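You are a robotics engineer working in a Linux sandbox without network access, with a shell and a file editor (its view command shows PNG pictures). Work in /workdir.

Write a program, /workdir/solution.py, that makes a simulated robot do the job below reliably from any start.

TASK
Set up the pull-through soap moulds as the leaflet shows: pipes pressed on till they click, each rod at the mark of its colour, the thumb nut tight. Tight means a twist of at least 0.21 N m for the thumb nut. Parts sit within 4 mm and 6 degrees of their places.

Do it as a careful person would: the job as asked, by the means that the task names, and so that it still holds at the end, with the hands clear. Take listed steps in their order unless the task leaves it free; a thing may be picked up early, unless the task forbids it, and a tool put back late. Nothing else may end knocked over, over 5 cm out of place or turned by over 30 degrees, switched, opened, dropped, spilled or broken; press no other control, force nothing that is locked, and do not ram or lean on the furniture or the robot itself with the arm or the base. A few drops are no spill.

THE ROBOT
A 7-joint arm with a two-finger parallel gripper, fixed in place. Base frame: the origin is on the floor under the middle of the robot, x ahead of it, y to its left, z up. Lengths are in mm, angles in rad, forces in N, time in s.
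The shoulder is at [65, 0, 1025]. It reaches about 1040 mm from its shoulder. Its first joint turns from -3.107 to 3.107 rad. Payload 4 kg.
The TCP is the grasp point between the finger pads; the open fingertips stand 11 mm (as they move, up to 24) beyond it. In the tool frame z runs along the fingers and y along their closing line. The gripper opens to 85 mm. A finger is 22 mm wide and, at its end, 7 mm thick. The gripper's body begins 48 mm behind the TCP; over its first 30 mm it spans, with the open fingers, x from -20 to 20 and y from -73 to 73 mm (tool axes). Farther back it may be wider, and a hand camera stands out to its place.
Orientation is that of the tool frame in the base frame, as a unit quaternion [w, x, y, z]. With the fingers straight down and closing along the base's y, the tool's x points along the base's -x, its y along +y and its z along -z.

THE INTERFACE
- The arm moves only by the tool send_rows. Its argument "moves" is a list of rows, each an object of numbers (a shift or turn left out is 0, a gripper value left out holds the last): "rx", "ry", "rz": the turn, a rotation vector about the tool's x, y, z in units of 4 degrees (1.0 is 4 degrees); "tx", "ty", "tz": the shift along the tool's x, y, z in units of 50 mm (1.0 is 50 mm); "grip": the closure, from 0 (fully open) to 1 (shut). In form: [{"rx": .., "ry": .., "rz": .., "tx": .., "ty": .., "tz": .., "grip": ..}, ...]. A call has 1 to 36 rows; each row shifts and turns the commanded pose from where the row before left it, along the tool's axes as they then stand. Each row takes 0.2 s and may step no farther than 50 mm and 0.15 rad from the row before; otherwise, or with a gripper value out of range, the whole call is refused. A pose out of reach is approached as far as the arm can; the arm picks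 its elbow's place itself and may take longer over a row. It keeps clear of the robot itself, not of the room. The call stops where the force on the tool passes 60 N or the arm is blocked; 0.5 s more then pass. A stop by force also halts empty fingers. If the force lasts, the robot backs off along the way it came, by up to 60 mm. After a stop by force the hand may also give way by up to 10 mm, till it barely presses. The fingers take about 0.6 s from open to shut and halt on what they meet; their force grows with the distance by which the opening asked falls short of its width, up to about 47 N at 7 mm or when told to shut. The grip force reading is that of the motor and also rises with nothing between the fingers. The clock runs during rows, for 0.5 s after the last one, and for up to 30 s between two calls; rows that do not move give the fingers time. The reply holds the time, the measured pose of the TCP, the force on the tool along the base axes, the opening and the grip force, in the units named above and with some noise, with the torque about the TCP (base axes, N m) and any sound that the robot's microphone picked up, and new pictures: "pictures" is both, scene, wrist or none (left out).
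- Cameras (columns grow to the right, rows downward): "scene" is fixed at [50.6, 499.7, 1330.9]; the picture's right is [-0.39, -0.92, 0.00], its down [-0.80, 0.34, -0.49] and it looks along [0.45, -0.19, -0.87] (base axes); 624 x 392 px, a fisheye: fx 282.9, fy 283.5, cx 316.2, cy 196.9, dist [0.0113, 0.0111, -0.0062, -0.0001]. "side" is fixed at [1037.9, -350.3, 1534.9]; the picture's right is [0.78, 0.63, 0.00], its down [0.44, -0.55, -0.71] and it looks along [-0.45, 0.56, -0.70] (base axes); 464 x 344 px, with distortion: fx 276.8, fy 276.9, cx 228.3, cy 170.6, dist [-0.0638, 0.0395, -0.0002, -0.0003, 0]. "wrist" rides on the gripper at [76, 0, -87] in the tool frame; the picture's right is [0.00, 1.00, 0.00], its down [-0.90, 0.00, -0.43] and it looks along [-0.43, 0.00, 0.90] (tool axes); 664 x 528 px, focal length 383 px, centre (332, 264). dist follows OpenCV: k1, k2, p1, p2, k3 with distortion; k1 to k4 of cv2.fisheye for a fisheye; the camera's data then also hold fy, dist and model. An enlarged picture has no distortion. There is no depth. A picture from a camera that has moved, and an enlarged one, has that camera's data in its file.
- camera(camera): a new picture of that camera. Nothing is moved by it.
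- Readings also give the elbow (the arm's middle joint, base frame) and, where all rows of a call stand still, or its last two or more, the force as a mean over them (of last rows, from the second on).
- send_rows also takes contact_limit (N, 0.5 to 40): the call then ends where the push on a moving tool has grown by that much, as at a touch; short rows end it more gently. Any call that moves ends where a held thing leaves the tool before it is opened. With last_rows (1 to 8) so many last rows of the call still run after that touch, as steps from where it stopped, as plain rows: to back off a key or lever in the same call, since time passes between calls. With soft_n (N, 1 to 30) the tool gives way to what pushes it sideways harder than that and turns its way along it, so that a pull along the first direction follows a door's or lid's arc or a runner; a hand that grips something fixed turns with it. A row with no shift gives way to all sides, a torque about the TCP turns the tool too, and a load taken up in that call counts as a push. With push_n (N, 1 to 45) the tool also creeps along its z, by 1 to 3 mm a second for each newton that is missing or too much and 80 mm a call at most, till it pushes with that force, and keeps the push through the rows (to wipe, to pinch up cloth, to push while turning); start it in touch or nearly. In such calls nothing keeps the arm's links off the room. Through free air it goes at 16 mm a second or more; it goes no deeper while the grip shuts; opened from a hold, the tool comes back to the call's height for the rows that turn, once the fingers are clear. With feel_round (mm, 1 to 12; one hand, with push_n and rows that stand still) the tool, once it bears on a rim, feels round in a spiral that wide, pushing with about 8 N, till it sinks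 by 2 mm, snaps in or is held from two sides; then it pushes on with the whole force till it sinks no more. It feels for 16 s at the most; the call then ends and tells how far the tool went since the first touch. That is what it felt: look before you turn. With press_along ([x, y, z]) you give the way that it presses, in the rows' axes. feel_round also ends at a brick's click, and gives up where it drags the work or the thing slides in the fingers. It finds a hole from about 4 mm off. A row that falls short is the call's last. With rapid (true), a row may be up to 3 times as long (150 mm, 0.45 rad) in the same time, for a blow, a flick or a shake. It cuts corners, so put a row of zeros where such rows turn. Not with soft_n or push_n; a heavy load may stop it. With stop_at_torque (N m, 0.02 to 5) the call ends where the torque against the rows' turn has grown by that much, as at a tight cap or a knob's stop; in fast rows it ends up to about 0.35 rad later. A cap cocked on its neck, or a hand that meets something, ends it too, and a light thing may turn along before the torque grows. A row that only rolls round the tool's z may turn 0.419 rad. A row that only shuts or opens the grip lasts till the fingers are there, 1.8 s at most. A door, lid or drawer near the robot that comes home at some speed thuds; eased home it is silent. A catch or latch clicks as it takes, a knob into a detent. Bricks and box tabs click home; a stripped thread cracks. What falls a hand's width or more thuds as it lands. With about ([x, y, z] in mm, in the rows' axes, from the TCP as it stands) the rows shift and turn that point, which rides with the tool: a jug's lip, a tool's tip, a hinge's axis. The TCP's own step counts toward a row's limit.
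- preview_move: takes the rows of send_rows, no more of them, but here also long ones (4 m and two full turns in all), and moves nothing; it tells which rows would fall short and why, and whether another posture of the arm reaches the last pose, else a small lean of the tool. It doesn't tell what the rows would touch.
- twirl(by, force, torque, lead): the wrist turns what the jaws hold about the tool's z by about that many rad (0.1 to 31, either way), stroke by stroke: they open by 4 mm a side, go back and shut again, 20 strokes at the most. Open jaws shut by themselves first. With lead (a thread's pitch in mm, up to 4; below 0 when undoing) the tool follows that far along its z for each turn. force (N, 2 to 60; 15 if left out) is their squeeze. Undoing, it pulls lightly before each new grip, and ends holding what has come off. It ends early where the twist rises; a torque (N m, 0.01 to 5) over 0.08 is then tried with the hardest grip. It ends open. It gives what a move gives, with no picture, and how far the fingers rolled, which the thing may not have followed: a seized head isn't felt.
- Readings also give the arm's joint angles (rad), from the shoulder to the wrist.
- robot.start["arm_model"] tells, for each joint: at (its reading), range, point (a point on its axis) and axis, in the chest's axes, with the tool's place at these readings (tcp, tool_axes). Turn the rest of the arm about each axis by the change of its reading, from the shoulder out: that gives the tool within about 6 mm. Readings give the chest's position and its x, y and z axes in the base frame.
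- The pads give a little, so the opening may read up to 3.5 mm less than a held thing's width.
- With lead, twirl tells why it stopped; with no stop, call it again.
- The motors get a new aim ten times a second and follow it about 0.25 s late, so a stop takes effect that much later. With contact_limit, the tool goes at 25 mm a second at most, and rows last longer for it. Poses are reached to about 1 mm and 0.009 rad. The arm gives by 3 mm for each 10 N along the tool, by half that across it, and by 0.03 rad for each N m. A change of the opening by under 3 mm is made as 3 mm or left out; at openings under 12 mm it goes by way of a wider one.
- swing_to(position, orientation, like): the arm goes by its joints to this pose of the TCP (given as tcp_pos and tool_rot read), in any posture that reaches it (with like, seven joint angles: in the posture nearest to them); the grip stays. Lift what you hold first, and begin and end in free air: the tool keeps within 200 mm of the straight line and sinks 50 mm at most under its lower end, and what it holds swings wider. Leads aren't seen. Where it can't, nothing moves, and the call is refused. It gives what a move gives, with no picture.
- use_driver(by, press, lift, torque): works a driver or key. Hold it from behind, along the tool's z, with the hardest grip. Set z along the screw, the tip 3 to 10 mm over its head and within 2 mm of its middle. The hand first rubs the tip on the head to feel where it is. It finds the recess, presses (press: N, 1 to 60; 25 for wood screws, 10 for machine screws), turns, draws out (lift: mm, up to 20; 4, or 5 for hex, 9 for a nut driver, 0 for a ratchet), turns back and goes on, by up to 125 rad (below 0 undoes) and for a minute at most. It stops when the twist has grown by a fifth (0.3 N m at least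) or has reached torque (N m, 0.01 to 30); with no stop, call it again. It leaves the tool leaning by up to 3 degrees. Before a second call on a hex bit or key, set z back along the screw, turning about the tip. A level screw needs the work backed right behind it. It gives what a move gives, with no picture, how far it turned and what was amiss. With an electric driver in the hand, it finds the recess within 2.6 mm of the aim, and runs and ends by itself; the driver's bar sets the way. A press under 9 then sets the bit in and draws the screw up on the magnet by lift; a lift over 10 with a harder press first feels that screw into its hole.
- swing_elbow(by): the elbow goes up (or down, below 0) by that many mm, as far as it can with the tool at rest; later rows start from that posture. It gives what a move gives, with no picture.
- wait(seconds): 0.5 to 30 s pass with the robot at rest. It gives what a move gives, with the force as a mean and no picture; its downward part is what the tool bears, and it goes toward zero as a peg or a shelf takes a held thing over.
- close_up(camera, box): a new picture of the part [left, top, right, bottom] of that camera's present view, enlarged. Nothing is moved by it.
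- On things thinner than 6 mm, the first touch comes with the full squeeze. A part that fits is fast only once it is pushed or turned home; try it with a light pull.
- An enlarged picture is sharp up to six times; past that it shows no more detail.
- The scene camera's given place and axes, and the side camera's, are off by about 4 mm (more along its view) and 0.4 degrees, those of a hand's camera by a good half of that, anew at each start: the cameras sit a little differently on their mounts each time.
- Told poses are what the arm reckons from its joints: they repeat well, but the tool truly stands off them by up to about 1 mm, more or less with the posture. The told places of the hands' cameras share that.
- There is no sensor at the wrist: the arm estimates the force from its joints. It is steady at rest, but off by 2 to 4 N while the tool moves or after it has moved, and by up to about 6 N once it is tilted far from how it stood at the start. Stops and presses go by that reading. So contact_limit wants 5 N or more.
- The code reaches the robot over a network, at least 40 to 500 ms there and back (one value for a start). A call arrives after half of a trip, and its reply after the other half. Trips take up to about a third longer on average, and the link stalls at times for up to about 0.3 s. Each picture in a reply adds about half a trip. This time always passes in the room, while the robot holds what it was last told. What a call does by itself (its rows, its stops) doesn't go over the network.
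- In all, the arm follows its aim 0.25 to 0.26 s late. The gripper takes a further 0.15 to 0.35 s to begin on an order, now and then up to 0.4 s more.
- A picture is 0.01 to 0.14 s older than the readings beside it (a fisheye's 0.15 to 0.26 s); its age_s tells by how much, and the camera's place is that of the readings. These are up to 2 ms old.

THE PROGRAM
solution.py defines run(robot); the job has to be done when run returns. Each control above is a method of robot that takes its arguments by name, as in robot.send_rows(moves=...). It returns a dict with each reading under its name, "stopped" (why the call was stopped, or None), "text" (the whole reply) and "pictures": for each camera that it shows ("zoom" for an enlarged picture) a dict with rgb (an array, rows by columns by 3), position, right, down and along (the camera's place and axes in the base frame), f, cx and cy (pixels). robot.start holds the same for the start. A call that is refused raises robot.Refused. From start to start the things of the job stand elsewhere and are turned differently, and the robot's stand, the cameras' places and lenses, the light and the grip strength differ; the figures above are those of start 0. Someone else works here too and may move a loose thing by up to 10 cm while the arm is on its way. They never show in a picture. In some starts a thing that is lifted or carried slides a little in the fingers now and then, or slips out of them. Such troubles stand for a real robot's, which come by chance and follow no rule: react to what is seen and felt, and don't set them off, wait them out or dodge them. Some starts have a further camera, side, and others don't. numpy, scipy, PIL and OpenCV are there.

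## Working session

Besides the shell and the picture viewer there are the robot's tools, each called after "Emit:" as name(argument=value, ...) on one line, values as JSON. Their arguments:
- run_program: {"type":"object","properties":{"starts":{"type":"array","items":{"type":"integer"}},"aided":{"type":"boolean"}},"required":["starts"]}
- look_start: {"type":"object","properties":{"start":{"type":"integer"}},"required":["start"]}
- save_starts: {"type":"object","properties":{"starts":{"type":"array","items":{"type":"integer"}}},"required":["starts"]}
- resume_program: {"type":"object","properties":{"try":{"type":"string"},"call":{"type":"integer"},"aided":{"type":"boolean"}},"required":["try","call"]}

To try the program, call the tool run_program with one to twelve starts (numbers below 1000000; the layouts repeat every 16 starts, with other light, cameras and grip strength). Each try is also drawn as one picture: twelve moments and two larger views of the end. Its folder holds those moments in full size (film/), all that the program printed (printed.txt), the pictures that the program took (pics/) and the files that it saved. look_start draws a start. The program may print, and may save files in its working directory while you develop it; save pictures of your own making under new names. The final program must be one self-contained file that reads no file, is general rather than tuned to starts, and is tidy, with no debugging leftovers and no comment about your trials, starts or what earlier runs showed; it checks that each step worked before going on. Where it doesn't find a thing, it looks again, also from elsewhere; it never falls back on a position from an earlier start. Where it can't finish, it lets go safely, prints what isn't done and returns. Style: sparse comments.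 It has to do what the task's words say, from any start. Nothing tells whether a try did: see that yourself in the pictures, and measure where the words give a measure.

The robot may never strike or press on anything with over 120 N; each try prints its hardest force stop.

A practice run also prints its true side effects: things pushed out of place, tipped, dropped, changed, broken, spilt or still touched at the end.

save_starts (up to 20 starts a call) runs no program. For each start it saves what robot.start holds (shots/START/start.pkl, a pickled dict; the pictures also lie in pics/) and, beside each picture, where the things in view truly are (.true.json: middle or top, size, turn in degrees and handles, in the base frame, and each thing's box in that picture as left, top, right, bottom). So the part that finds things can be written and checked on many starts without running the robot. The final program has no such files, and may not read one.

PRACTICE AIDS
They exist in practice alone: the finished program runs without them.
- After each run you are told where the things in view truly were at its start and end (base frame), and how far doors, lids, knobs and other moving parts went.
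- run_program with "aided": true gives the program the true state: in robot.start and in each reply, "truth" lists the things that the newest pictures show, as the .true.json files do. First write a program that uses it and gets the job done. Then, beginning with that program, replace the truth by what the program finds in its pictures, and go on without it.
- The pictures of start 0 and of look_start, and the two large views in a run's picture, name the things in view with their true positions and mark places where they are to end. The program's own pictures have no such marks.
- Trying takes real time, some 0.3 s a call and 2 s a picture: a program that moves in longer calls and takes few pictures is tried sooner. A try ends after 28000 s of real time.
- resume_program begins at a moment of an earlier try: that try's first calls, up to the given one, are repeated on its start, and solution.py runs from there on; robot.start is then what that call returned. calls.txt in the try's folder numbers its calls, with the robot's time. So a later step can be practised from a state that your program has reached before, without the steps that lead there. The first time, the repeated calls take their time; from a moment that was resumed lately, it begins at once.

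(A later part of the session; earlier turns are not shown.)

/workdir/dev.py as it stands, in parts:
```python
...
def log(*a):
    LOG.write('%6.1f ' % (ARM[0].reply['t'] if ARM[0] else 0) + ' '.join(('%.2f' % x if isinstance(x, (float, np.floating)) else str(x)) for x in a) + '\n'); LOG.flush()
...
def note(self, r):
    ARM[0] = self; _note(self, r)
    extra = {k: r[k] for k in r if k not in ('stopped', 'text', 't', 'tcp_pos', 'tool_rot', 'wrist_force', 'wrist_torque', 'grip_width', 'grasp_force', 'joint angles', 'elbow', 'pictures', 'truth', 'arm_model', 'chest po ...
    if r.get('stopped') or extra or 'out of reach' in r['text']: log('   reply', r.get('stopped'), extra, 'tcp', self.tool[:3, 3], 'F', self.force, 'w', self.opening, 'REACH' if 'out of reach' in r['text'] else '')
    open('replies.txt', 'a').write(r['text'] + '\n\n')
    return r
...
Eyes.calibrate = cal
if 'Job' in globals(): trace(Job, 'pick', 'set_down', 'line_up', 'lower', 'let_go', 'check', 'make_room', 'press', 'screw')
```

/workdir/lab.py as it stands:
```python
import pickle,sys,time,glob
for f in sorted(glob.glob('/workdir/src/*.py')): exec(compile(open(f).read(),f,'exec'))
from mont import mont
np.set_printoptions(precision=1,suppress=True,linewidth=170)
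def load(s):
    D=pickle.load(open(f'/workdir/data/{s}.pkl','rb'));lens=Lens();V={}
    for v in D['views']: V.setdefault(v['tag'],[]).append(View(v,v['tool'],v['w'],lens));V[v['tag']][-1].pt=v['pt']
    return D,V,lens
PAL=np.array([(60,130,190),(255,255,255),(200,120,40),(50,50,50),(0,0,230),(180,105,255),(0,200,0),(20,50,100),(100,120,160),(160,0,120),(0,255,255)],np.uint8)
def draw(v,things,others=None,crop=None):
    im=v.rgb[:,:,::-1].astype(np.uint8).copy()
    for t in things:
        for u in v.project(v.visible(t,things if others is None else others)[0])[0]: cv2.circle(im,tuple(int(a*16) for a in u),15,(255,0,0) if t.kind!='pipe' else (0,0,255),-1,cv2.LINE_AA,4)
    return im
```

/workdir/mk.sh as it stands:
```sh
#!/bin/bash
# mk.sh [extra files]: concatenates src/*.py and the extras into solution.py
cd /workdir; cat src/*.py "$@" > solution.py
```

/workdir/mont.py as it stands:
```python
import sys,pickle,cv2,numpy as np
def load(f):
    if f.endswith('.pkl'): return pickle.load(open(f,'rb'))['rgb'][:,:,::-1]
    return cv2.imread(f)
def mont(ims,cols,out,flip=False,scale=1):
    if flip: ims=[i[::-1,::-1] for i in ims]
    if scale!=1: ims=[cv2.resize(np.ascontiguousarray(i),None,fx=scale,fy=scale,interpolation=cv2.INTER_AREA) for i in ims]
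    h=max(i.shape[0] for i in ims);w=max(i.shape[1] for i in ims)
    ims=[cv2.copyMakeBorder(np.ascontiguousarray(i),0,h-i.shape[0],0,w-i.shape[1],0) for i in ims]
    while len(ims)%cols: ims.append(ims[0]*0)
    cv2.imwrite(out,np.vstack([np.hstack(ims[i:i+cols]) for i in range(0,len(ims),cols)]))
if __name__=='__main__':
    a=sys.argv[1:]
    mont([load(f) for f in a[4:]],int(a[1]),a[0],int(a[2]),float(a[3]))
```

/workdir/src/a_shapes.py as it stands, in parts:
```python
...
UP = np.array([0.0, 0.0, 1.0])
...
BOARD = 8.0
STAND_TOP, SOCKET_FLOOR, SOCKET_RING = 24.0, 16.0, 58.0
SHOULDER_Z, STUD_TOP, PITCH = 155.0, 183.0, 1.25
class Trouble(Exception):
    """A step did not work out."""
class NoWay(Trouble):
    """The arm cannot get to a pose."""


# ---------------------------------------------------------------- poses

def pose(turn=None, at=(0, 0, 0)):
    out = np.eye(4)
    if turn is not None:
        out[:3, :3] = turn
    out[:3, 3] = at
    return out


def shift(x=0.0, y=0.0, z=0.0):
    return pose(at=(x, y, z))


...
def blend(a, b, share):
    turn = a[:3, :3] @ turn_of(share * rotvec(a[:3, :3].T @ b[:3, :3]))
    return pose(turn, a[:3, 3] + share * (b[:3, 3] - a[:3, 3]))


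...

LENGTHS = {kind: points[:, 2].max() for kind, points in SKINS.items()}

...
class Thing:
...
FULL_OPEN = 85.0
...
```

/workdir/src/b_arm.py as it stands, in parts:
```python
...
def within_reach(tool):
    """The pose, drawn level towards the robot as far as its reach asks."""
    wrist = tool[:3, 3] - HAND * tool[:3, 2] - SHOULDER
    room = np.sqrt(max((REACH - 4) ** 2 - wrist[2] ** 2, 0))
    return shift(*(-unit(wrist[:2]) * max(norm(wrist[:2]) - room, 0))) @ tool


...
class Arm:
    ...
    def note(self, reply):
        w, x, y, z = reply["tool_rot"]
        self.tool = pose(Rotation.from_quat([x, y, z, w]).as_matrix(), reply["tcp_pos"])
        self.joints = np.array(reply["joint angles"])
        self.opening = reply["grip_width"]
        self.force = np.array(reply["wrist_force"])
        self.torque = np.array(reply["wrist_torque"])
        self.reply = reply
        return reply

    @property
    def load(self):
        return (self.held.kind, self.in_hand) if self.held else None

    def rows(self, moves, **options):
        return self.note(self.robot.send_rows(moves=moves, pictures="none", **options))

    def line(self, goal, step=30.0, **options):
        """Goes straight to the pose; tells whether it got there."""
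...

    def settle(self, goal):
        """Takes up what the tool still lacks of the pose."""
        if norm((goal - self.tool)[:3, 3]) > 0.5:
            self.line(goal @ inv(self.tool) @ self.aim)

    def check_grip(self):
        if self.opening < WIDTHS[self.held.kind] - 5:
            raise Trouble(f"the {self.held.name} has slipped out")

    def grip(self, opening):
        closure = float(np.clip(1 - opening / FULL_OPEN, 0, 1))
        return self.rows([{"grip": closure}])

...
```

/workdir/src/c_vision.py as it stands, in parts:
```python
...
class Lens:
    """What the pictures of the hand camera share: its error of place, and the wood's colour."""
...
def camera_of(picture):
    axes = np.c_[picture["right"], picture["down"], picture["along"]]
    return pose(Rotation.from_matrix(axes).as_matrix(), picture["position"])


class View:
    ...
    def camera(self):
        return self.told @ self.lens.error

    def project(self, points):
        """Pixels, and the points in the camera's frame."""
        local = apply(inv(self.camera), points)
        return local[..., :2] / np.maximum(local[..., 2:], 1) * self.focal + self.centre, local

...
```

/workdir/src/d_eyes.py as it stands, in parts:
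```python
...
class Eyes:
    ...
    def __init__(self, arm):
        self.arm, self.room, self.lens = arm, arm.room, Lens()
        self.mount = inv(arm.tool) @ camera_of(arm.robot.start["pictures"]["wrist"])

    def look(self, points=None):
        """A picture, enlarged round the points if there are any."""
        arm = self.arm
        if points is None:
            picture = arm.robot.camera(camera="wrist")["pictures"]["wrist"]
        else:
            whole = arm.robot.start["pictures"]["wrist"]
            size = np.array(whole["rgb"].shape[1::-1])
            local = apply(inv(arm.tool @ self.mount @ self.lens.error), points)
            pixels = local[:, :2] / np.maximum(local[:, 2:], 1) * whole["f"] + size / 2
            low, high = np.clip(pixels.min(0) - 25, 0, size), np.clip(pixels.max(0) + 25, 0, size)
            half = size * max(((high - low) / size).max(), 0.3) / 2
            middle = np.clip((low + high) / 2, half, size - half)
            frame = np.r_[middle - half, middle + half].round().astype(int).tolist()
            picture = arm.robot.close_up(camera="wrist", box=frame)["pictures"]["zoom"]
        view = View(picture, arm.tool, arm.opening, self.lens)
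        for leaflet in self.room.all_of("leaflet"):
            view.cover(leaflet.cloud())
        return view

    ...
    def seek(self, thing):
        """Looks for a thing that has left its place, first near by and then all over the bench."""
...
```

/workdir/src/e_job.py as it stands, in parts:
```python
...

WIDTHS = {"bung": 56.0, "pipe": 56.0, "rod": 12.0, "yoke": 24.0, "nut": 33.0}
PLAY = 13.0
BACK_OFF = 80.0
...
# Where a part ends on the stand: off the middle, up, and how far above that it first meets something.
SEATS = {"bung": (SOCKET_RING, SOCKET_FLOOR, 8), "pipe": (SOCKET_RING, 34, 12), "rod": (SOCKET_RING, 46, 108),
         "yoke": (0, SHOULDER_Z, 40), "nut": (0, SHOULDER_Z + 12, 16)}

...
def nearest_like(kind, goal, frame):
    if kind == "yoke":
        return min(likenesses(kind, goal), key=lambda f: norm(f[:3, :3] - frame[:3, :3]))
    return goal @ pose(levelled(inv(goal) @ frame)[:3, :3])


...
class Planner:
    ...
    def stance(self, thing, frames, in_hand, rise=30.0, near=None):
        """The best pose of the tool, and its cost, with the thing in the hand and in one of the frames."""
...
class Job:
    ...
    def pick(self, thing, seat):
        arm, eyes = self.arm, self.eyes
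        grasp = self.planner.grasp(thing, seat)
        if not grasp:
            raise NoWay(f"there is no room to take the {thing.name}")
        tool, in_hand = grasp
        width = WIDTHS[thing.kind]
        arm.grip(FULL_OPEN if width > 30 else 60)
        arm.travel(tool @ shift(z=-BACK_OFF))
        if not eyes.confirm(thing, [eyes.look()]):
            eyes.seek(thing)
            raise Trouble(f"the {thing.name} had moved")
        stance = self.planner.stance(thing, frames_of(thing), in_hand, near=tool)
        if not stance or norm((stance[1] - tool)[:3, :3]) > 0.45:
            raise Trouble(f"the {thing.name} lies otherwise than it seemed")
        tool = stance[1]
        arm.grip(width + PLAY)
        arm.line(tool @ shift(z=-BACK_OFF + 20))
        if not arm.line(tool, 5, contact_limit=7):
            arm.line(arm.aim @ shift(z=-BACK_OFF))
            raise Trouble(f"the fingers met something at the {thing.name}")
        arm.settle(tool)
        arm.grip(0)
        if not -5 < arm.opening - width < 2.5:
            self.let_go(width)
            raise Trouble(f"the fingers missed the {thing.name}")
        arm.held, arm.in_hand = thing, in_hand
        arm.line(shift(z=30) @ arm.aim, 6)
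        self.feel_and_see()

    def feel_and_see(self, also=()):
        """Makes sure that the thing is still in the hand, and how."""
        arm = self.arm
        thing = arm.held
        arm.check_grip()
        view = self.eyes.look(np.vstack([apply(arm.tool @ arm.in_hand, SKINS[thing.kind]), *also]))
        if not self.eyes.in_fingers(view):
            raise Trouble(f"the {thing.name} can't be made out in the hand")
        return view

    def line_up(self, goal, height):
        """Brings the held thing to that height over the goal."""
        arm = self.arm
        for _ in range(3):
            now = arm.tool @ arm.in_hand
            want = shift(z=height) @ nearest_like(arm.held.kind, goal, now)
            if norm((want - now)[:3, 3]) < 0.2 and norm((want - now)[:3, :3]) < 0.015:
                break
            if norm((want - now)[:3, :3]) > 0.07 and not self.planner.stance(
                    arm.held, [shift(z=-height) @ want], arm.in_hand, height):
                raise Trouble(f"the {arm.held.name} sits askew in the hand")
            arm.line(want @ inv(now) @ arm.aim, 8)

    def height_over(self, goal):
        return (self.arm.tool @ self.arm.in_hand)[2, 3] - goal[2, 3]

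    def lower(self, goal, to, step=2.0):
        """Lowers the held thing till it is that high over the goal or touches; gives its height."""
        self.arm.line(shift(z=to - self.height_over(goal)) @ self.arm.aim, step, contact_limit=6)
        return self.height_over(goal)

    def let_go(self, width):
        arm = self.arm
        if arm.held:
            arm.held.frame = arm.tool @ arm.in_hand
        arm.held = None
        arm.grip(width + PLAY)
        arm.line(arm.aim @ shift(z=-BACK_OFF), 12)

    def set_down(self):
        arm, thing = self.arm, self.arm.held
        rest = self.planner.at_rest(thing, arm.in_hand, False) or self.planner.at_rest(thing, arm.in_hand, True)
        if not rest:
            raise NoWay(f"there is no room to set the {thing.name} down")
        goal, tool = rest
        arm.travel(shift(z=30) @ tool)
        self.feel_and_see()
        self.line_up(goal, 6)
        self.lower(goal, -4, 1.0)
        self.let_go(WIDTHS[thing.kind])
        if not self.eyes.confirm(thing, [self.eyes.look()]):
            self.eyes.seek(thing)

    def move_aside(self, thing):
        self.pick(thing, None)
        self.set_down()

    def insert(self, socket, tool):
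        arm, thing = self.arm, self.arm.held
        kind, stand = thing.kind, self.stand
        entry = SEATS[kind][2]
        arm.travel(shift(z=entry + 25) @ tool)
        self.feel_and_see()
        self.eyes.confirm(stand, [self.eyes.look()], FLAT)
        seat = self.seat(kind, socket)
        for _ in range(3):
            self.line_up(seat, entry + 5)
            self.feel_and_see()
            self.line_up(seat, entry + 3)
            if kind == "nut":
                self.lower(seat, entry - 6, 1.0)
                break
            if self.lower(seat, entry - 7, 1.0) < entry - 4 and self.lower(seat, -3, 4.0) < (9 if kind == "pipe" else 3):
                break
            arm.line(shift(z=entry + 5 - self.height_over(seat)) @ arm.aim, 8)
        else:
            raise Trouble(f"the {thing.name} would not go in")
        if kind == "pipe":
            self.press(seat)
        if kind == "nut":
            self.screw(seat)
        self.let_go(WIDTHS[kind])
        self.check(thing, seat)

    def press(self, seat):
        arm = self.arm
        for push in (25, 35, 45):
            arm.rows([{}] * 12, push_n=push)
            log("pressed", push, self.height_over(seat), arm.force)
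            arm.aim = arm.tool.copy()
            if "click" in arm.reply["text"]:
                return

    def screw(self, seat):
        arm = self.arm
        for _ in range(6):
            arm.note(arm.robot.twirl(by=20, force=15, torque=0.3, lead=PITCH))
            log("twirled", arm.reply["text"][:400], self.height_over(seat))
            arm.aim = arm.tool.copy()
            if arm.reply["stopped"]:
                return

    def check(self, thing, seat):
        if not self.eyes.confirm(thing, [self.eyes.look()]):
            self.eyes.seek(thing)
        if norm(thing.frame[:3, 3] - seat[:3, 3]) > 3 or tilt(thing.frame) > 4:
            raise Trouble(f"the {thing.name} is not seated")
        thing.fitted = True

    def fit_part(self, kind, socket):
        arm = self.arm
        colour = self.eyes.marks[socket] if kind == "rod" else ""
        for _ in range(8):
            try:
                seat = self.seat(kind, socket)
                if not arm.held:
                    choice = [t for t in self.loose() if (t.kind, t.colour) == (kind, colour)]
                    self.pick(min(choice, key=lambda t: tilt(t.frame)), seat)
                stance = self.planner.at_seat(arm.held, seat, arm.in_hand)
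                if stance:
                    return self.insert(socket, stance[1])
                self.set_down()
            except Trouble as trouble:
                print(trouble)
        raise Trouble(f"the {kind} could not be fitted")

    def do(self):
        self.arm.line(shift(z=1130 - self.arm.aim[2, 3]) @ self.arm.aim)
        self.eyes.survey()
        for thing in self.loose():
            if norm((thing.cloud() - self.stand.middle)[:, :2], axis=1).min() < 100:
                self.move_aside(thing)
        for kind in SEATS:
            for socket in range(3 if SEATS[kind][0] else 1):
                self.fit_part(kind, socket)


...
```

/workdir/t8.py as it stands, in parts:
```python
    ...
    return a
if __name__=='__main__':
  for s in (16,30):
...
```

```bash
cd /workdir && grep -v 'reply None' runs/013_start28/log.txt | sed 's/; the commanded pose.*got//; s/{"joints[^}]*}//' | cut -c1-170 | sed -n '48,112p'; grep -n -i -B3 -A12 'click' runs/013_start28/replies.txt | cut -c1-200 | head -40; grep -o "reply None {.*" runs/013_start28/log.txt | grep -v "^reply None {\('mean force': [^]]*], \)\?\"joints[^}]*]} tcp" | head -5
```

```text
 207.3 lower [[530.9 268.4 758.1] 1 1.00] -> 4.17
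 210.9 line_up [[530.9 268.4 758.1] 13] -> None
 210.9 in_fingers v30 bung s 0.69 d [-0.2 -0.5  0.5] rot [-0.   0.2 -0. ] w 55.70
 213.9 line_up [[530.9 268.4 758.1] 11] -> None
 216.6    reply stopped in row 10: the force on the tool changed by as much as was asked"} tcp [532.  268.4 795. ] F [ 0.3 -0.1  1.5] w 55.70 
 216.6 lower [[530.9 268.4 758.1] 1 1.00] -> 4.30
 220.2 line_up [[530.9 268.4 758.1] 13] -> None
 220.2 in_fingers v31 bung s 0.69 d [ 0.1  0.4 -0.1] rot [ 0.  -0.1  0. ] w 55.70
 223.2 line_up [[530.9 268.4 758.1] 11] -> None
 226.0 lower [[530.9 268.4 758.1] 1 1.00] -> 3.92
 227.4    reply stopped in row 2: the force on the tool changed by as much as was asked"} tcp [531.6 269.  792.5] F [ 0.  -0.6  1.7] w 55.70 
 227.4 lower [[530.9 268.4 758.1] -3 4.00] -> 1.92
 230.7 let_go [56.00] -> None
 230.7 confirm [<bung [532.1 268.5 776.1] t1.5 s0.68> [v32]] -> True
 230.7 !! check [<bung [532.1 268.5 776.1] t1.5 s0.68> [530.9 268.4 758.1]] Trouble('the bung is not seated')
 236.2 confirm [<bung [532.3 268.5 776.5] t2.0 s0.69> [v33]] -> True
 245.5 in_fingers v34 bung s 0.69 d [-0.3  0.3  1.7] rot [-0.9 -1.7 -0. ] w 55.70
 245.5 pick [<bung [531.7 268.3 805.3] t0.4 s0.69> [530.9 268.4 758.1]] -> None
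 250.6 in_fingers v35 bung s 0.72 d [-0.4  0.5 -0.1] rot [-0.3  0.  -0. ] w 55.70
 250.6 confirm [<stand [504.3 319.9 772.3] t0.0 s0.76> [v36] [30 30 3 0.02 0.02 30]] -> True
 254.4 line_up [[530.9 268.4 758.3] 13] -> None
 254.4 in_fingers v37 bung s 0.70 d [ 0.  -0.3 -0.3] rot [0.1 0.  0. ] w 55.70
 257.4 line_up [[530.9 268.4 758.3] 11] -> None
 260.1    reply stopped in row 10: the force on the tool changed by as much as was asked"} tcp [532.  268.1 794.9] F [ 1.9 -0.1  0.6] w 55.70 
 260.1 lower [[530.9 268.4 758.3] 1 1.00] -> 4.64
 263.6 line_up [[530.9 268.4 758.3] 13] -> None
 263.6 in_fingers v38 bung s 0.71 d [0.3 0.2 0.2] rot [ 0.   0.2 -0. ] w 55.70
 266.6 line_up [[530.9 268.4 758.3] 11] -> None
 269.5    reply stopped in row 10: the force on the tool changed by as much as was asked"} tcp [531.1 268.8 794.7] F [ 0.1 -1.   0.8] w 55.70 
 269.5 lower [[530.9 268.4 758.3] 1 1.00] -> 4.24
 273.1 line_up [[530.9 268.4 758.3] 13] -> None
 273.1 in_fingers v39 bung s 0.69 d [-0.1 -0.4 -0.2] rot [ 0. -0.  0.] w 55.70
 276.3 line_up [[530.9 268.4 758.3] 11] -> None
 279.1 lower [[530.9 268.4 758.3] 1 1.00] -> 4.01
 284.9 in_fingers v40 bung s 0.70 d [-0.4  1.   0.6] rot [-0.3 -0.1 -0. ] w 55.70
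 284.9 confirm [<stand [504.1 319.9 772.1] t0.0 s0.76> [v41] [30 30 3 0.02 0.02 30]] -> True
 288.7 line_up [[530.7 268.4 758.1] 13] -> None
 288.7 in_fingers v42 bung s 0.71 d [ 0.5 -1.1 -0.2] rot [0.3 0.1 0. ] w 55.70
 291.7 line_up [[530.7 268.4 758.1] 11] -> None
 294.7 lower [[530.7 268.4 758.1] 1 1.00] -> 3.15
 296.0    reply stopped in row 2: the force on the tool changed by as much as was asked"} tcp [531.8 268.7 791.8] F [ 1.3 -1.8 -1.4] w 55.70 
 296.0 lower [[530.7 268.4 758.1] -3 4.00] -> 1.35
 299.4 let_go [56.00] -> None
 299.4 confirm [<bung [532.2 268.2 775.7] t1.4 s0.74> [v43]] -> True
 299.4 !! check [<bung [532.2 268.2 775.7] t1.4 s0.74> [530.7 268.4 758.1]] Trouble('the bung is not seated')
 305.4 confirm [<bung [532.2 268.5 775.2] t0.8 s0.72> [v44]] -> True
 315.5 in_fingers v45 bung s 0.71 d [-0.2  0.1  1.2] rot [-0.4 -0.8  0. ] w 56.00
 315.5 pick [<bung [531.8 268.4 804.1] t0.3 s0.71> [530.7 268.4 758.1]] -> None
 320.8 in_fingers v46 bung s 0.70 d [0.  0.6 0.4] rot [-0.1  0.  -0. ] w 56.00
 320.8 confirm [<stand [504.3 319.7 772.2] t0.0 s0.78> [v47] [30 30 3 0.02 0.02 30]] -> True
 324.7 line_up [[530.9 268.2 758.2] 13] -> None
 324.7 in_fingers v48 bung s 0.70 d [-0.1 -0.5 -0.3] rot [0.1 0.1 0. ] w 56.00
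 327.6 line_up [[530.9 268.2 758.2] 11] -> None
 330.5 lower [[530.9 268.2 758.2] 1 1.00] -> 1.62
 331.8    reply stopped in row 2: the force on the tool changed by as much as was asked"} tcp [531.  268.4 791.6] F [ 0.2 -0.6  0.9] w 56.00 
 331.8 lower [[530.9 268.2 758.2] -3 4.00] -> 1.42
 335.1 let_go [56.00] -> None
 335.1 confirm [<bung [531.  268.  775.3] t1.2 s0.67> [v49]] -> True
 335.1 check [<bung [531.  268.  775.3] t1.2 s0.67> [530.9 268.2 758.2]] -> None
 342.9 confirm [<pipe [190.9 510.6 810.2] t0.3 s0.77> [v50]] -> True
 352.2 in_fingers v51 pipe s 0.75 d [ 0.3 -0.1  1.2] rot [0.  0.1 0. ] w 55.20
 352.2 pick [<pipe [191.  511.1 839.2] t0.1 s0.75> [535.5 368.5 776.2]] -> None
 357.7 in_fingers v52 pipe s 0.78 d [-0.3  0.2  5.2] rot [-0.  -0.1  0. ] w 54.70
 357.7 confirm [<stand [504.1 319.4 771.7] t0.0 s0.72> [v53] [30 30 3 0.02 0.02 30]] -> True
 361.6 line_up [[535.4 368.3 775.7] 17] -> None
reply None {'mean force': [-3.11, -4.21, 33.02], "joints allow a turn about the tool's z of": [3.491, -3.491], 'heard': 'snap'} tcp [537.5 369.6 895.6] F [-2.5 -4.5 35.3] w 54.70 
```

```bash
cd /workdir && cat > lg.sh <<'E'
#!/bin/bash
# lg.sh run-number from to [pattern to leave out]
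f=$(ls -d runs/$1_*)/log.txt
awk -v a=$2 -v b=$3 '$1>=a && $1<=b' $f | grep -v -E "${4:-XXXX}" | cut -c1-190
E
chmod +x lg.sh; ./lg.sh 013 361 420 'reply None ..(joints|mean force.: .[-0-9. ,]*., .joints[^}]*]})' | sed 's/; the commanded pose.*got//; s/"joints[^]]*]//'; grep -B9 -A3 'snap' runs/013_start28/replies.txt | cut -c1-220 | head -30
```

```text
 361.6 line_up [[535.4 368.3 775.7] 17] -> None
 361.6 in_fingers v54 pipe s 0.78 d [ 0.5 -0.3 -0.7] rot [ 0.   0.3 -0. ] w 54.70
 364.6 line_up [[535.4 368.3 775.7] 15] -> None
 367.2 lower [[535.4 368.3 775.7] 5 1.00] -> 5.70
 368.7    reply stopped in row 3: the force on the tool changed by as much as was asked {"joints allow a turn abo
 368.7 lower [[535.4 368.3 775.7] -3 4.00] -> 3.79
 371.7 pressed 25 3.20 [-2.3 -2.7 24.8]
 374.8    reply None {'mean force': [-3.11, -4.21, 33.02], , 'heard': 'snap'} tcp [537.5 369.6 895.6] F [-2.5 -4.5 35.3] w 54.70 
 374.8 pressed 35 2.11 [-2.5 -4.5 35.3]
 377.8 pressed 45 1.33 [-3.7 -6.3 44.5]
 377.8 press [[535.4 368.3 775.7]] -> None
 382.5 let_go [56.00] -> None
 382.5 confirm [<pipe [538.2 370.5 838.6] t1.6 s0.76> [v55]] -> True
 382.5 !! check [<pipe [538.2 370.5 838.6] t1.6 s0.76> [535.4 368.3 775.7]] Trouble('the pipe is not seated')
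 385.3 confirm [<pipe [538.  370.3 838.9] t1.4 s0.79> [v56]] -> True
 394.4 in_fingers v57 pipe s 0.69 d [-0.7 -0.4  1.3] rot [ 0.2 -0.7  0. ] w 55.70
 394.4 pick [<pipe [537.2 369.9 868. ] t0.9 s0.69> [535.4 368.3 775.7]] -> None
 398.4 in_fingers v58 pipe s 0.64 d [0.2 0.  0.4] rot [0.  0.3 0. ] w 55.70
 398.4 confirm [<stand [504.4 319.5 771.8] t0.0 s0.69> [v59] [30 30 3 0.02 0.02 30]] -> True
 402.3 line_up [[535.6 368.4 775.8] 17] -> None
 402.3 in_fingers v60 pipe s 0.67 d [ 0.4  0.1 -0.9] rot [0.1 0.1 0. ] w 55.70
 405.3 line_up [[535.6 368.4 775.8] 15] -> None
 408.2    reply stopped in row 10: the force on the tool changed by as much as was asked {"joints allow a turn ab
 408.2 lower [[535.6 368.4 775.8] 5 1.00] -> 9.73
 411.6 line_up [[535.6 368.4 775.8] 17] -> None
 411.6 in_fingers v61 pipe s 0.68 d [-0.3  0.3 -0.3] rot [ 0.1 -0.4 -0. ] w 55.70
 414.6 line_up [[535.6 368.4 775.8] 15] -> None
 417.6    reply stopped in row 11: the force on the tool changed by as much as was asked {"joints allow a turn ab
 417.6 lower [[535.6 368.4 775.8] 5 1.00] -> 7.79
 419.1    reply stopped in row 3: the force on the tool changed by as much as was asked {"joints allow a turn abo
 419.1 lower [[535.6 368.4 775.8] -3 4.00] -> 2.88
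mean force: [-3.11, -4.21, 33.02]
wrist_torque: [0.05, 0.4, -0.02]
grip_width: 54.7
grasp_force: 57.1
joint angles: [0.651, 0.819, -0.01, 1.103, 0.007, 1.213, 0.04]
elbow: [308.1, 182.0, 1311.8]
joints allow a turn about the tool's z of: [3.491, -3.491]
chest position: [-0.7, -0.7, 1024.8]
chest axes: [[1.0, 0.0, 0.0007], [0.0, 1.0, 0.0005], [-0.0007, -0.0005, 1.0]]
heard: snap

t: 377.8
tcp_pos: [539.0, 369.4, 894.8]
```

```bash
cd /workdir && cat > sv.py <<'E'
from lab import *
def getview(run,n):
    d=pickle.load(open(glob.glob(f'/workdir/runs/{run}_*')[0]+f'/view{n:03d}.pkl','rb'));lens=Lens();lens.error=d['error'];lens.woods=list(d['woods'])
    pic=dict(d['pic']);pic['rgb']=cv2.imdecode(pic['rgb'],1);v=View(pic,d['tool'],d['w'],lens);T=[Thing(*t) for t in d['things']]
    held=None
    if d['held'] is not None: held=T[d['held']];held.frame=d['tool']@d['in_hand']
    return v,T,held,pic
if __name__=='__main__':
    ims=[]
    for n in map(int,sys.argv[4:]):
        v,T,h,pic=getview(sys.argv[1],n);v.rgb=pic['rgb'];im=draw(v,[t for t in T if t.kind!='leaflet' and norm(t.middle-v.tool[:3,3])<450],T) if sys.argv[3][-1]!='r' else pic['rgb'][:,:,::-1].copy()
        cv2.putText(im,str(n),(5,25),0,.8,(0,255,255),2);ims.append(im)
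    mont(ims,int(sys.argv[2]),'v/a.png',False,float(sys.argv[3].strip('r')))
E
python sv.py 013 3 0.9 13 15 16 50 52 55
```

```text
(no output)
```

View /workdir/v/a.png

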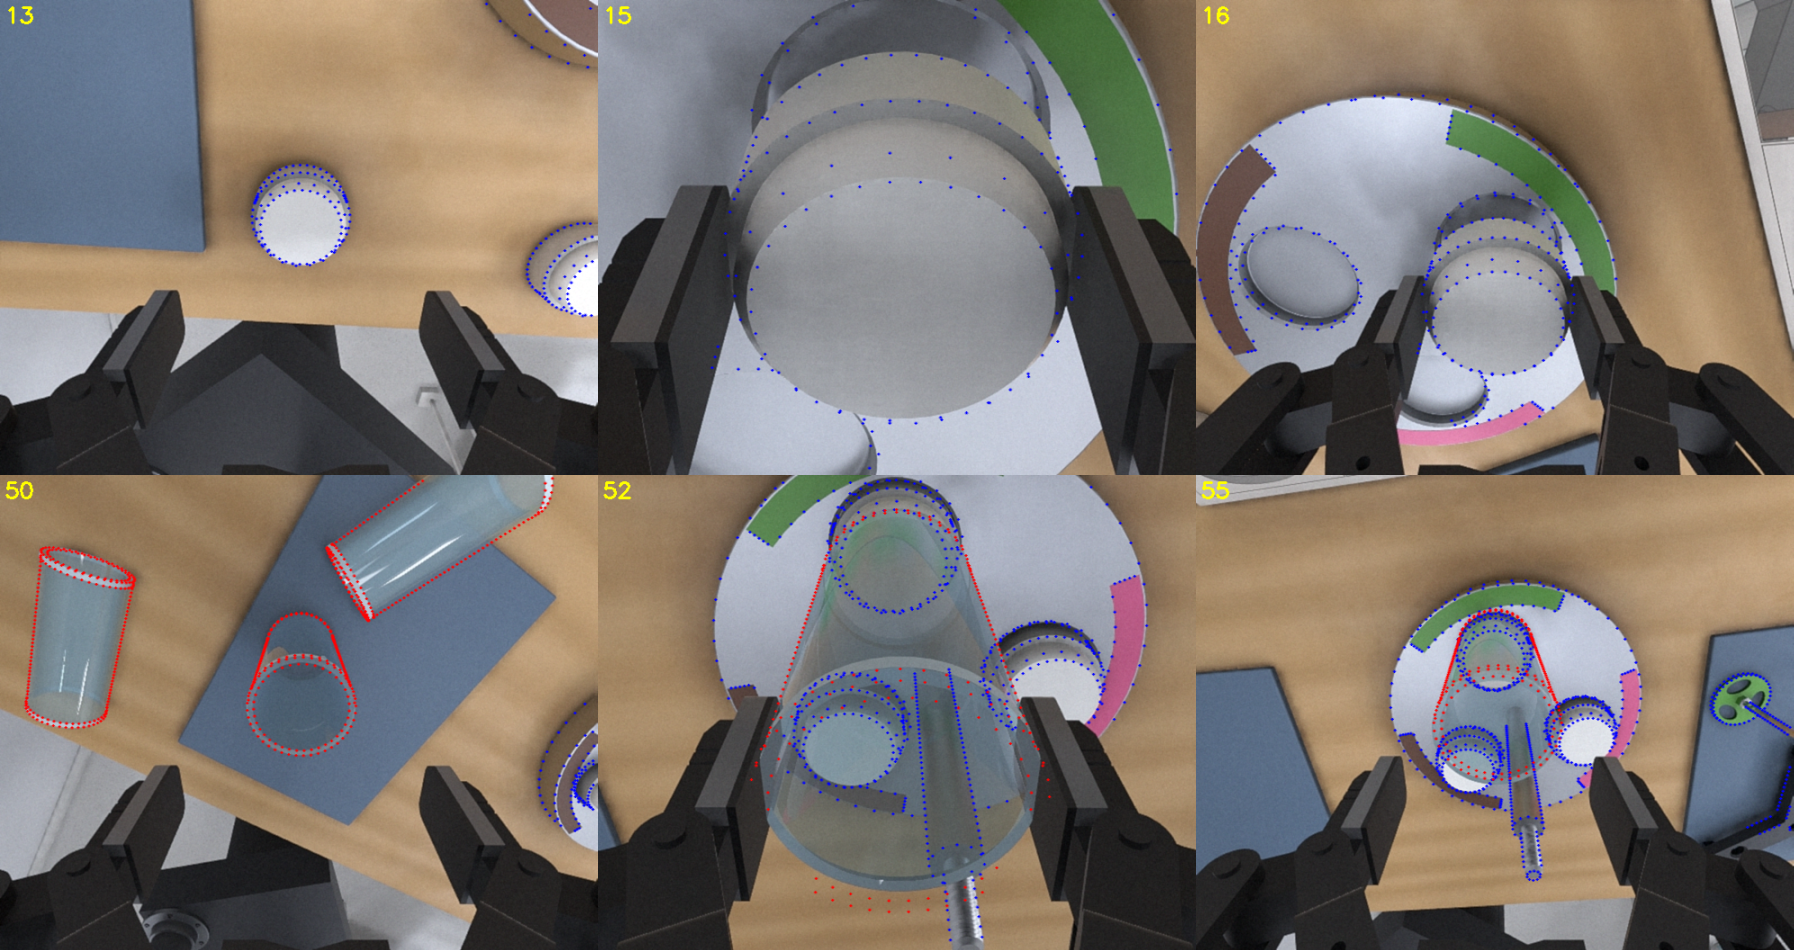

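```bash
cd /workdir && python - <<'E'
s=open('src/a_shapes.py').read()
s=s.replace("24.0, 16.0, 58.0","24.0, 18.0, 58.0")
open('src/a_shapes.py','w').write(s)
s=open('src/e_job.py').read()
s=s.replace('''SEATS = {"bung": (SOCKET_RING, SOCKET_FLOOR, 8), "pipe": (SOCKET_RING, 34, 12), "rod": (SOCKET_RING, 46, 108),
         "yoke": (0, SHOULDER_Z, 40), "nut": (0, SHOULDER_Z + 12, 16)}''','''SEATS = {"bung": (SOCKET_RING, SOCKET_FLOOR, 6), "pipe": (SOCKET_RING, 36, 12), "rod": (SOCKET_RING, 48, 108),
         "yoke": (0, 156, 41), "nut": (0, 168, 15)}''')
i=s.index('    def line_up(');j=s.index('    def height_over(')
s=s[:i]+'''    def line_up(self, goal, *heights):
        """Brings the held thing down over the goal, by stages that each mend the error of the last."""
        arm = self.arm
        for height in heights:
            now = arm.tool @ arm.in_hand
            want = shift(z=height) @ nearest_like(arm.held.kind, goal, now)
            if norm((want - now)[:3, :3]) > 0.07 and not self.planner.stance(
                    arm.held, [shift(z=-height) @ want], arm.in_hand, height):
                raise Trouble(f"the {arm.held.name} sits askew in the hand")
            arm.line(want @ inv(now) @ arm.aim, 3)
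            log("   stage", height, (arm.tool @ arm.in_hand - want)[:3, 3], np.degrees(np.cross((arm.tool @ arm.in_hand)[:3, 2], UP)))

'''+s[j:]
s=s.replace("self.line_up(goal, 6)","self.line_up(goal, 12, 6)")
s=s.replace('''            self.line_up(seat, entry + 5)
            self.feel_and_see()
            self.line_up(seat, entry + 3)
''','''            self.line_up(seat, entry + 14, entry + 9)
            self.feel_and_see()
            self.line_up(seat, entry + 6, entry + 4, entry + 2)
''')
s=s.replace('''            if self.lower(seat, entry - 7, 1.0) < entry - 4 and self.lower(seat, -3, 4.0) < (9 if kind == "pipe" else 3):
                break
            arm.line(shift(z=entry + 5 - self.height_over(seat)) @ arm.aim, 8)
''','''            if self.lower(seat, entry - 7, 1.0) < entry - 2.5 and self.lower(seat, -3, 4.0) < (9 if kind == "pipe" else 4):
                break
            arm.line(shift(z=entry + 20 - self.height_over(seat)) @ arm.aim, 8)
''')
s=s.replace('''if "click" in arm.reply["text"]:''','''if "snap" in arm.reply.get("heard", ""):''')
s=s.replace("seat[:3, 3]) > 3 or","seat[:3, 3]) > 3.5 or")
s=s.replace('''            self.line(goal @ inv(self.tool) @ self.aim)''','')
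s=s.replace('''        arm.settle(tool)
''','')
s=s.replace('''log("twirled", arm.reply["text"][:400], self.height_over(seat))''','''log("twirled", self.height_over(seat)); print(arm.reply["text"][:300].replace("\\n", " | "))''')
open('src/e_job.py','w').write(s)
s=open('src/b_arm.py').read()
i=s.index('    def settle(');j=s.index('    def check_grip(')
s=s[:i]+s[j:]
open('src/b_arm.py','w').write(s)
s=open('dev.py').read()
s=s.replace("'chest position', 'chest axes')}","'chest position', 'chest axes', 'mean force') and not k.startswith('joints allow')}")
s=s.replace("log('   reply', r.get('stopped'),","log('   reply', (r.get('stopped') or '').replace('the force on the tool changed by as much as was asked', 'touch').replace(\"; the commanded pose now lies on the row's line, as far along as the tool got\", ''),")
s=s.replace("'set_down', 'line_up', ","'set_down', ")
s=s.replace("'lower', 'let_go', 'check', 'make_room', 'press', 'screw')","'lower', 'check', 'make_room')")
open('dev.py','w').write(s)
E
sh mk.sh dev.py
```

```text
(no output)
```

Emit:
run_program(starts=[28])

```text
start 28: the program crashed; ended at 233 s after 117 calls; force stops 0; side effects: none; picture: runs/014_start28/film.png
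truly, at the start (base frame, mm): column stand middle [505.0, 320.0, 832.0], turned -153.0 degrees; pipe bung middle [374.0, 139.0, 755.0], turned -94.0 degrees; pipe bung middle [263.0, 286.0, 755.0], turned -155.0 degrees; pipe bung middle [430.0, 543.0, 755.0], turned 91.0 degrees; pink pull rod middle [712.0, 132.0, 822.0], turned -42.0 degrees; green pull rod middle [639.0, 172.0, 822.0], turned -174.0 degrees; brown pull rod middle [796.0, 93.0, 822.0], turned 143.0 degrees; three-armed yoke middle [607.0, 38.0, 764.0], turned -42.0 degrees; clear pipe middle [28.0, 556.0, 768.0], turned -36.0 degrees; clear pipe middle [192.0, 510.0, 808.0], turned -45.0 degrees; clear pipe middle [291.0, 573.0, 776.0], turned -68.0 degrees; thumb nut middle [768.0, -26.0, 750.0], turned 138.0 degrees; pull rod board middle [645.0, 58.0, 749.0], turned -42.0 degrees
truly, at the end (base frame, mm): column stand middle [505.0, 320.0, 832.0], turned -153.0 degrees; pipe bung middle [447.0, 323.0, 774.0], turned 13.0 degrees; pipe bung middle [536.0, 369.0, 773.0], turned 166.0 degrees; pipe bung middle [438.0, 540.0, 755.0], turned 64.0 degrees; pink pull rod middle [712.0, 132.0, 822.0], turned -42.0 degrees; green pull rod middle [639.0, 172.0, 822.0], turned -174.0 degrees; brown pull rod middle [796.0, 93.0, 822.0], turned 143.0 degrees; three-armed yoke middle [607.0, 38.0, 764.0], turned -42.0 degrees; clear pipe middle [28.0, 556.0, 768.0], turned -36.0 degrees; clear pipe middle [192.0, 510.0, 808.0], turned -45.0 degrees; clear pipe middle [291.0, 573.0, 776.0], turned -68.0 degrees; thumb nut middle [768.0, -26.0, 750.0], turned 138.0 degrees; pull rod board middle [645.0, 58.0, 749.0], turned -42.0 degrees; pull-through mould leaflet middle [697.0, 519.0, 873.0], turned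 -43.0 degrees; pipe board middle [227.0, 474.0, 744.0], turned -45.0 degrees
the bung has slipped out
the bung has slipped out
the bung has slipped out
the bung has slipped out
the bung has slipped out
the bung has slipped out
the bung has slipped out
the bung has slipped out
Traceback (most recent call last):
  File "solution.py", line 1332, in run
    Job(robot).do()
    ~~~~~~~~~~~~~^^
  File "solution.py", line 1328, in do
    self.fit_part(kind, socket)
    ~~~~~~~~~~~~~^^^^^^^^^^^^^^
  File "solution.py", line 1318, in fit_part
    raise Trouble(f"the {kind} could not be fitted")
<run_path>.Trouble: the bung could not be fitted
```

```bash
cd /workdir; ./lg.sh 014 90 240 | head -70
```

```text
 102.4 confirm [<bung [262.5 286.7 757.4] t0.8 s0.75> [v13]] -> True
 112.0 in_fingers v14 bung s 0.72 d [ 0.1 -0.   0.8] rot [-0.3 -0.   0. ] w 56.00
 112.0 pick [<bung [262.7 286.5 786.7] t0.7 s0.72> [535.7 368.3 759.2]] -> None
 121.6 in_fingers v15 bung s 0.72 d [-0.5  0.2  0.3] rot [-0.   0.1 -0. ] w 56.00
 121.6 confirm [<stand [504.2 319.6 772.5] t0.0 s0.79> [v16] [30 30 3 0.02 0.02 30]] -> True
 124.0    stage 20 [-0.1 -0.1 -0.7] [-0.1 -0.1  0. ]
 125.0    stage 15 [0.1 0.6 1.2] [ 0.2  0.6 -0. ]
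 125.0 in_fingers v17 bung s 0.71 d [-0.1  0.1  0. ] rot [ 0. -0.  0.] w 56.00
 126.5    stage 12 [-0.2 -0.5 -0.2] [-0.1 -0.2  0. ]
 127.3    stage 10 [ 0.8  0.1 -0.4] [-0.1 -0.2  0. ]
 128.2    stage 8 [-0.8  0.5  0.6] [-0.1 -0.2  0. ]
 130.8 lower [[535.4 368.5 760.5] -1 1.00] -> 0.13
 131.7 lower [[535.4 368.5 760.5] -3 4.00] -> -0.67
 135.4 confirm [<bung [536.4 369.9 776. ] t0.9 s0.68> [v18]] -> True
 135.4 check [<bung [536.4 369.9 776. ] t0.9 s0.68> [535.4 368.5 760.5]] -> None
 143.2 confirm [<bung [374.6 139.6 757.6] t1.0 s0.77> [v19]] -> True
 152.4 in_fingers v20 bung s 0.72 d [-0.3  0.2  1.8] rot [ 0.   0.2 -0. ] w 56.00
 152.4 pick [<bung [374.6 139.2 786.4] t0.7 s0.72> [446.2 322.2 760.5]] -> None
 161.9 in_fingers v21 bung s 0.73 d [ 0.5 -0.1  0.2] rot [ 0.3 -0.1 -0. ] w 56.00
 161.9 confirm [<stand [504.8 320.2 772.1] t0.0 s0.72> [v22] [30 30 3 0.02 0.02 30]] -> True
 164.3    stage 20 [0.4 0.1 0.3] [-0.3 -0.2  0. ]
 165.4    stage 15 [ 0.  -0.1 -0.8] [ 0.1  0.3 -0. ]
 165.4 in_fingers v23 bung s 0.76 d [ 0.2 -0.3 -0.3] rot [-0.   0.1  0. ] w 56.00
 166.7    stage 12 [-0.1  0.   0.4] [ 0.   0.2 -0. ]
 167.5    stage 10 [-0.7  0.4 -0.1] [-0.2 -0.6  0. ]
 168.4    stage 8 [ 0.6 -0.9  0.4] [ 0.   0.2 -0. ]
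 170.7    reply stopped in row 9: touch {'stopped in row 9': "the force on the tool changed by as much as was asked; the commanded pose now lies on the row's line, as far along as the tool g
 170.7 lower [[446.9 322.8 760.1] -1 1.00] -> 2.33
 172.0    reply stopped in row 2: touch {'stopped in row 2': "the force on the tool changed by as much as was asked; the commanded pose now lies on the row's line, as far along as the tool g
 172.0 lower [[446.9 322.8 760.1] -3 4.00] -> 4.53
 174.3    stage 20 [ 0.1 -0.5 -0.3] [-0.   0.1  0. ]
 175.3    stage 15 [ 0.2 -0.2 -0.2] [-0.   0.1  0. ]
 175.3 in_fingers v24 bung s 0.76 d [-0.1  0.  -0. ] rot [-0.  -0.2 -0. ] w 56.00
 176.6    stage 12 [0.1 0.2 0.6] [ 0.1  0.2 -0. ]
 177.5    stage 10 [ 0.  -0.3 -0.1] [-0.  -0.4  0. ]
 178.5    stage 8 [-0.1  0.6  0.1] [ 0.2  0.4 -0. ]
 181.5    reply stopped in row 10: touch {'stopped in row 10': "the force on the tool changed by as much as was asked; the commanded pose now lies on the row's line, as far along as the tool
 181.5 lower [[446.9 322.8 760.1] -1 1.00] -> 0.15
 182.7    reply stopped in row 1: touch {'stopped in row 1': "the force on the tool changed by as much as was asked; the commanded pose now lies on the row's line, as far along as the tool g
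 182.7 lower [[446.9 322.8 760.1] -3 4.00] -> 0.15
 186.0 confirm [<bung [446.  323.9 776. ] t0.6 s0.74> [v25]] -> True
 186.0 check [<bung [446.  323.9 776. ] t0.6 s0.74> [446.9 322.8 760.1]] -> None
 193.4 confirm [<bung [429.9 543.7 757.3] t0.7 s0.76> [v26]] -> True
 202.8    reply stopped in row 5: the held thing left the tool; the commanded pose is now the measured one {'stopped in row 5': 'the held thing left the tool; the commanded pose is now the m
 202.8 !! pick [<bung [429.9 543.7 757.3] t0.7 s0.76> [531.5 268.7 760.1]] Trouble('the bung has slipped out')
```

```bash
cd /workdir && grep -B14 -A12 'left the tool' runs/014_start28/replies.txt | grep -E 't:|tcp_pos|grip_w|grasp_f|heard|stopped' | cut -c1-150; tail -3 runs/014_start28/calls.txt | cut -c1-150; python - <<'E'
s=open('src/a_shapes.py').read()
s=s.replace('''    """The arm cannot get to a pose."""
''','''    """The arm cannot get to a pose."""


class Slipped(Trouble):
    """The held thing has left the fingers."""
''')
s=s.replace('''LENGTHS = {''','''WIDTHS = {"bung": 56.0, "pipe": 56.0, "rod": 12.0, "yoke": 24.0, "nut": 33.0}
LENGTHS = {''')
open('src/a_shapes.py','w').write(s)
s=open('src/b_arm.py').read()
i=s.index('    def check_grip(');j=s.index('    def grip(')
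s=s[:i]+'''    def push(self, force, seconds=2.4, **options):
        reply = self.rows([{}] * int(seconds / 0.2), push_n=force, **options)
        self.aim = self.tool.copy()
        return reply

'''+s[j:]
s=s.replace('''        self.reply = reply
        return reply
''','''        self.reply = reply
        if self.held and ("left the tool" in (reply["stopped"] or "") or self.opening < WIDTHS[self.held.kind] - 5):
            self.aim = self.tool.copy()
            raise Slipped(f"the {self.held.name} has slipped out of the fingers")
        return reply
''')
open('src/b_arm.py','w').write(s)
s=open('src/d_eyes.py').read()
s=s.replace('''        self.mount = inv(arm.tool) @ camera_of(arm.robot.start["pictures"]["wrist"])
''','''        picture = arm.robot.camera(camera="wrist")["pictures"]["wrist"]
        self.mount = inv(arm.tool) @ camera_of(picture)
        self.focal, self.size = picture["f"], np.array(picture["rgb"].shape[1::-1])
''')
s=s.replace('''            whole = arm.robot.start["pictures"]["wrist"]
            size = np.array(whole["rgb"].shape[1::-1])
''','''            size = self.size
''').replace('* whole["f"] +','* self.focal +')
open('src/d_eyes.py','w').write(s)
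s=open('src/e_job.py').read()
s=s.replace('''WIDTHS = {"bung": 56.0, "pipe": 56.0, "rod": 12.0, "yoke": 24.0, "nut": 33.0}
''','')
s=s.replace("        arm.check_grip()\n","")
s=s.replace('''            arm.line(want @ inv(now) @ arm.aim, 3)
''','''            arm.line(blend(want @ inv(arm.in_hand), want @ inv(now) @ arm.aim, 0.4), 3)
''')
i=s.index('        for _ in range(3):\n            self.line_up(seat');j=s.index('    def screw(')
s=s[:i]+'''        self.line_up(seat, entry + 10)
        self.feel_and_see()
        self.line_up(seat, entry + 3)
        if kind == "nut":
            self.lower(seat, entry - 6, 1.0)
            self.screw(seat)
        else:
            self.sink(seat, entry, 6 if kind == "pipe" else 2)
        if kind == "pipe":
            self.press(seat)
        self.let_go(WIDTHS[kind])
        self.check(thing, seat)

    def sink(self, seat, entry, enough):
        """Lowers the held thing into its seat, feeling round wherever it is held up."""
        arm = self.arm
        if self.lower(seat, entry - 8, 1.0) < entry - 6 and entry > 8:
            self.lower(seat, -3, 4.0)
        for _ in range(3):
            if self.height_over(seat) < enough:
                return
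            arm.push(9, 0.4, feel_round=3)
            log("felt", self.height_over(seat), arm.force, arm.reply["text"][:200].replace("\\n", " | "))
            if self.height_over(seat) > enough:
                self.lower(seat, -3, 3.0)
        if self.height_over(seat) > enough + 2:
            arm.line(shift(z=entry + 20 - self.height_over(seat)) @ arm.aim, 8)
            raise Trouble(f"the {arm.held.name} would not go in")

    def press(self, seat):
        arm = self.arm
        for push in (20, 28, 36, 45, 45):
            heard = arm.push(push).get("heard", "")
            log("pressed", push, self.height_over(seat), arm.force)
            if "snap" in heard or "click" in heard:
                return

'''+s[j:]
s=s.replace('''            except Trouble as trouble:
                print(trouble)
''','''            except Slipped as trouble:
                print(trouble)
                self.recover()
            except Trouble as trouble:
                print(trouble)
''')
s=s.replace('''    def fit_part(''','''    def recover(self):
        arm, thing = self.arm, self.arm.held
        thing.frame, arm.held = arm.tool @ arm.in_hand, None
        arm.line(within_reach(shift(z=60) @ arm.aim))
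        arm.grip(FULL_OPEN)
        self.eyes.seek(thing)

    def fit_part(''')
s=s.replace('''        arm = self.arm
        for _ in range(6):
            arm.note(arm.robot.twirl''','''        arm = self.arm
        arm.held.frame, arm.held = arm.tool @ arm.in_hand, None
        for _ in range(6):
            arm.note(arm.robot.twirl''')
open('src/e_job.py','w').write(s)
s=open('dev.py').read()
s=s.replace("and not k.startswith('joints allow')}","and not k.startswith(('joints allow', 'stopped'))}")
s+='''
class Proxy:
    def __init__(s, r): s._r = r; s.n = 0
    def __getattr__(s, k):
        f = getattr(s._r, k)
        if k in ('start', 'Refused'): return f
        def g(**a):
            s.n += 1; return f(**a)
        return g
def save_state(job, name):
    e, r = job.eyes, job.room
    pickle.dump(dict(room={k: v for k, v in vars(r).items() if k != 'things'}, things=[vars(t) for t in r.things], lens=vars(e.lens), marks=e.marks, aim=job.arm.aim), open(f'state_{name}.pkl', 'wb'))
    log('== state', name, 'call', job.arm.robot.n)
_fp = Job.fit_part
SKIP = [None]
def fp(self, kind, socket):
    if SKIP[0] and SKIP[0] != f'{kind}{socket}': return
    SKIP[0] = None; save_state(self, f'{kind}{socket}'); return _fp(self, kind, socket)
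Job.fit_part = fp
_run = run
def run(robot):
    import glob, os
    if robot.start['t'] > 1:
        num, name = open('/workdir/resume.txt').read().split(); SKIP[0] = name
        d = pickle.load(open(glob.glob(f'/workdir/runs/{num}_*')[0] + f'/state_{name}.pkl', 'rb'))
        def begin(self):
            vars(self.room).update(d['room']); self.room.things = [Thing(**t) for t in d['things']]; vars(self.eyes.lens).update(d['lens']); self.eyes.marks = d['marks']; self.arm.aim = d['aim']
        Job.begin = begin
    _run(Proxy(robot))
'''
open('dev.py','w').write(s)
s=open('src/e_job.py').read()
s=s.replace('''    def do(self):
        self.arm.line(''','''    def begin(self):
        self.arm.line(''').replace('''                self.move_aside(thing)
        for kind in SEATS:''','''                self.move_aside(thing)

    def do(self):
        self.begin()
        for kind in SEATS:''')
open('src/e_job.py','w').write(s)
E
sh mk.sh dev.py
```

```text
t: 202.8
tcp_pos: [429.4, 543.3, 803.4]
tool_rot: [0.001, 0.879, 0.477, -0.006]
grip_width: 0.0
grasp_force: 18.9
stopped in row 5: the held thing left the tool; the commanded pose is now the measured one
t: 205.3
tcp_pos: [429.6, 543.3, 986.4]
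tool_rot: [0.001, 0.879, 0.477, -0.006]
grip_width: 0.0
grasp_force: 42.1
115 231.2 s send_rows
116 232.0 s swing_to
117 233.2 s send_rows
```

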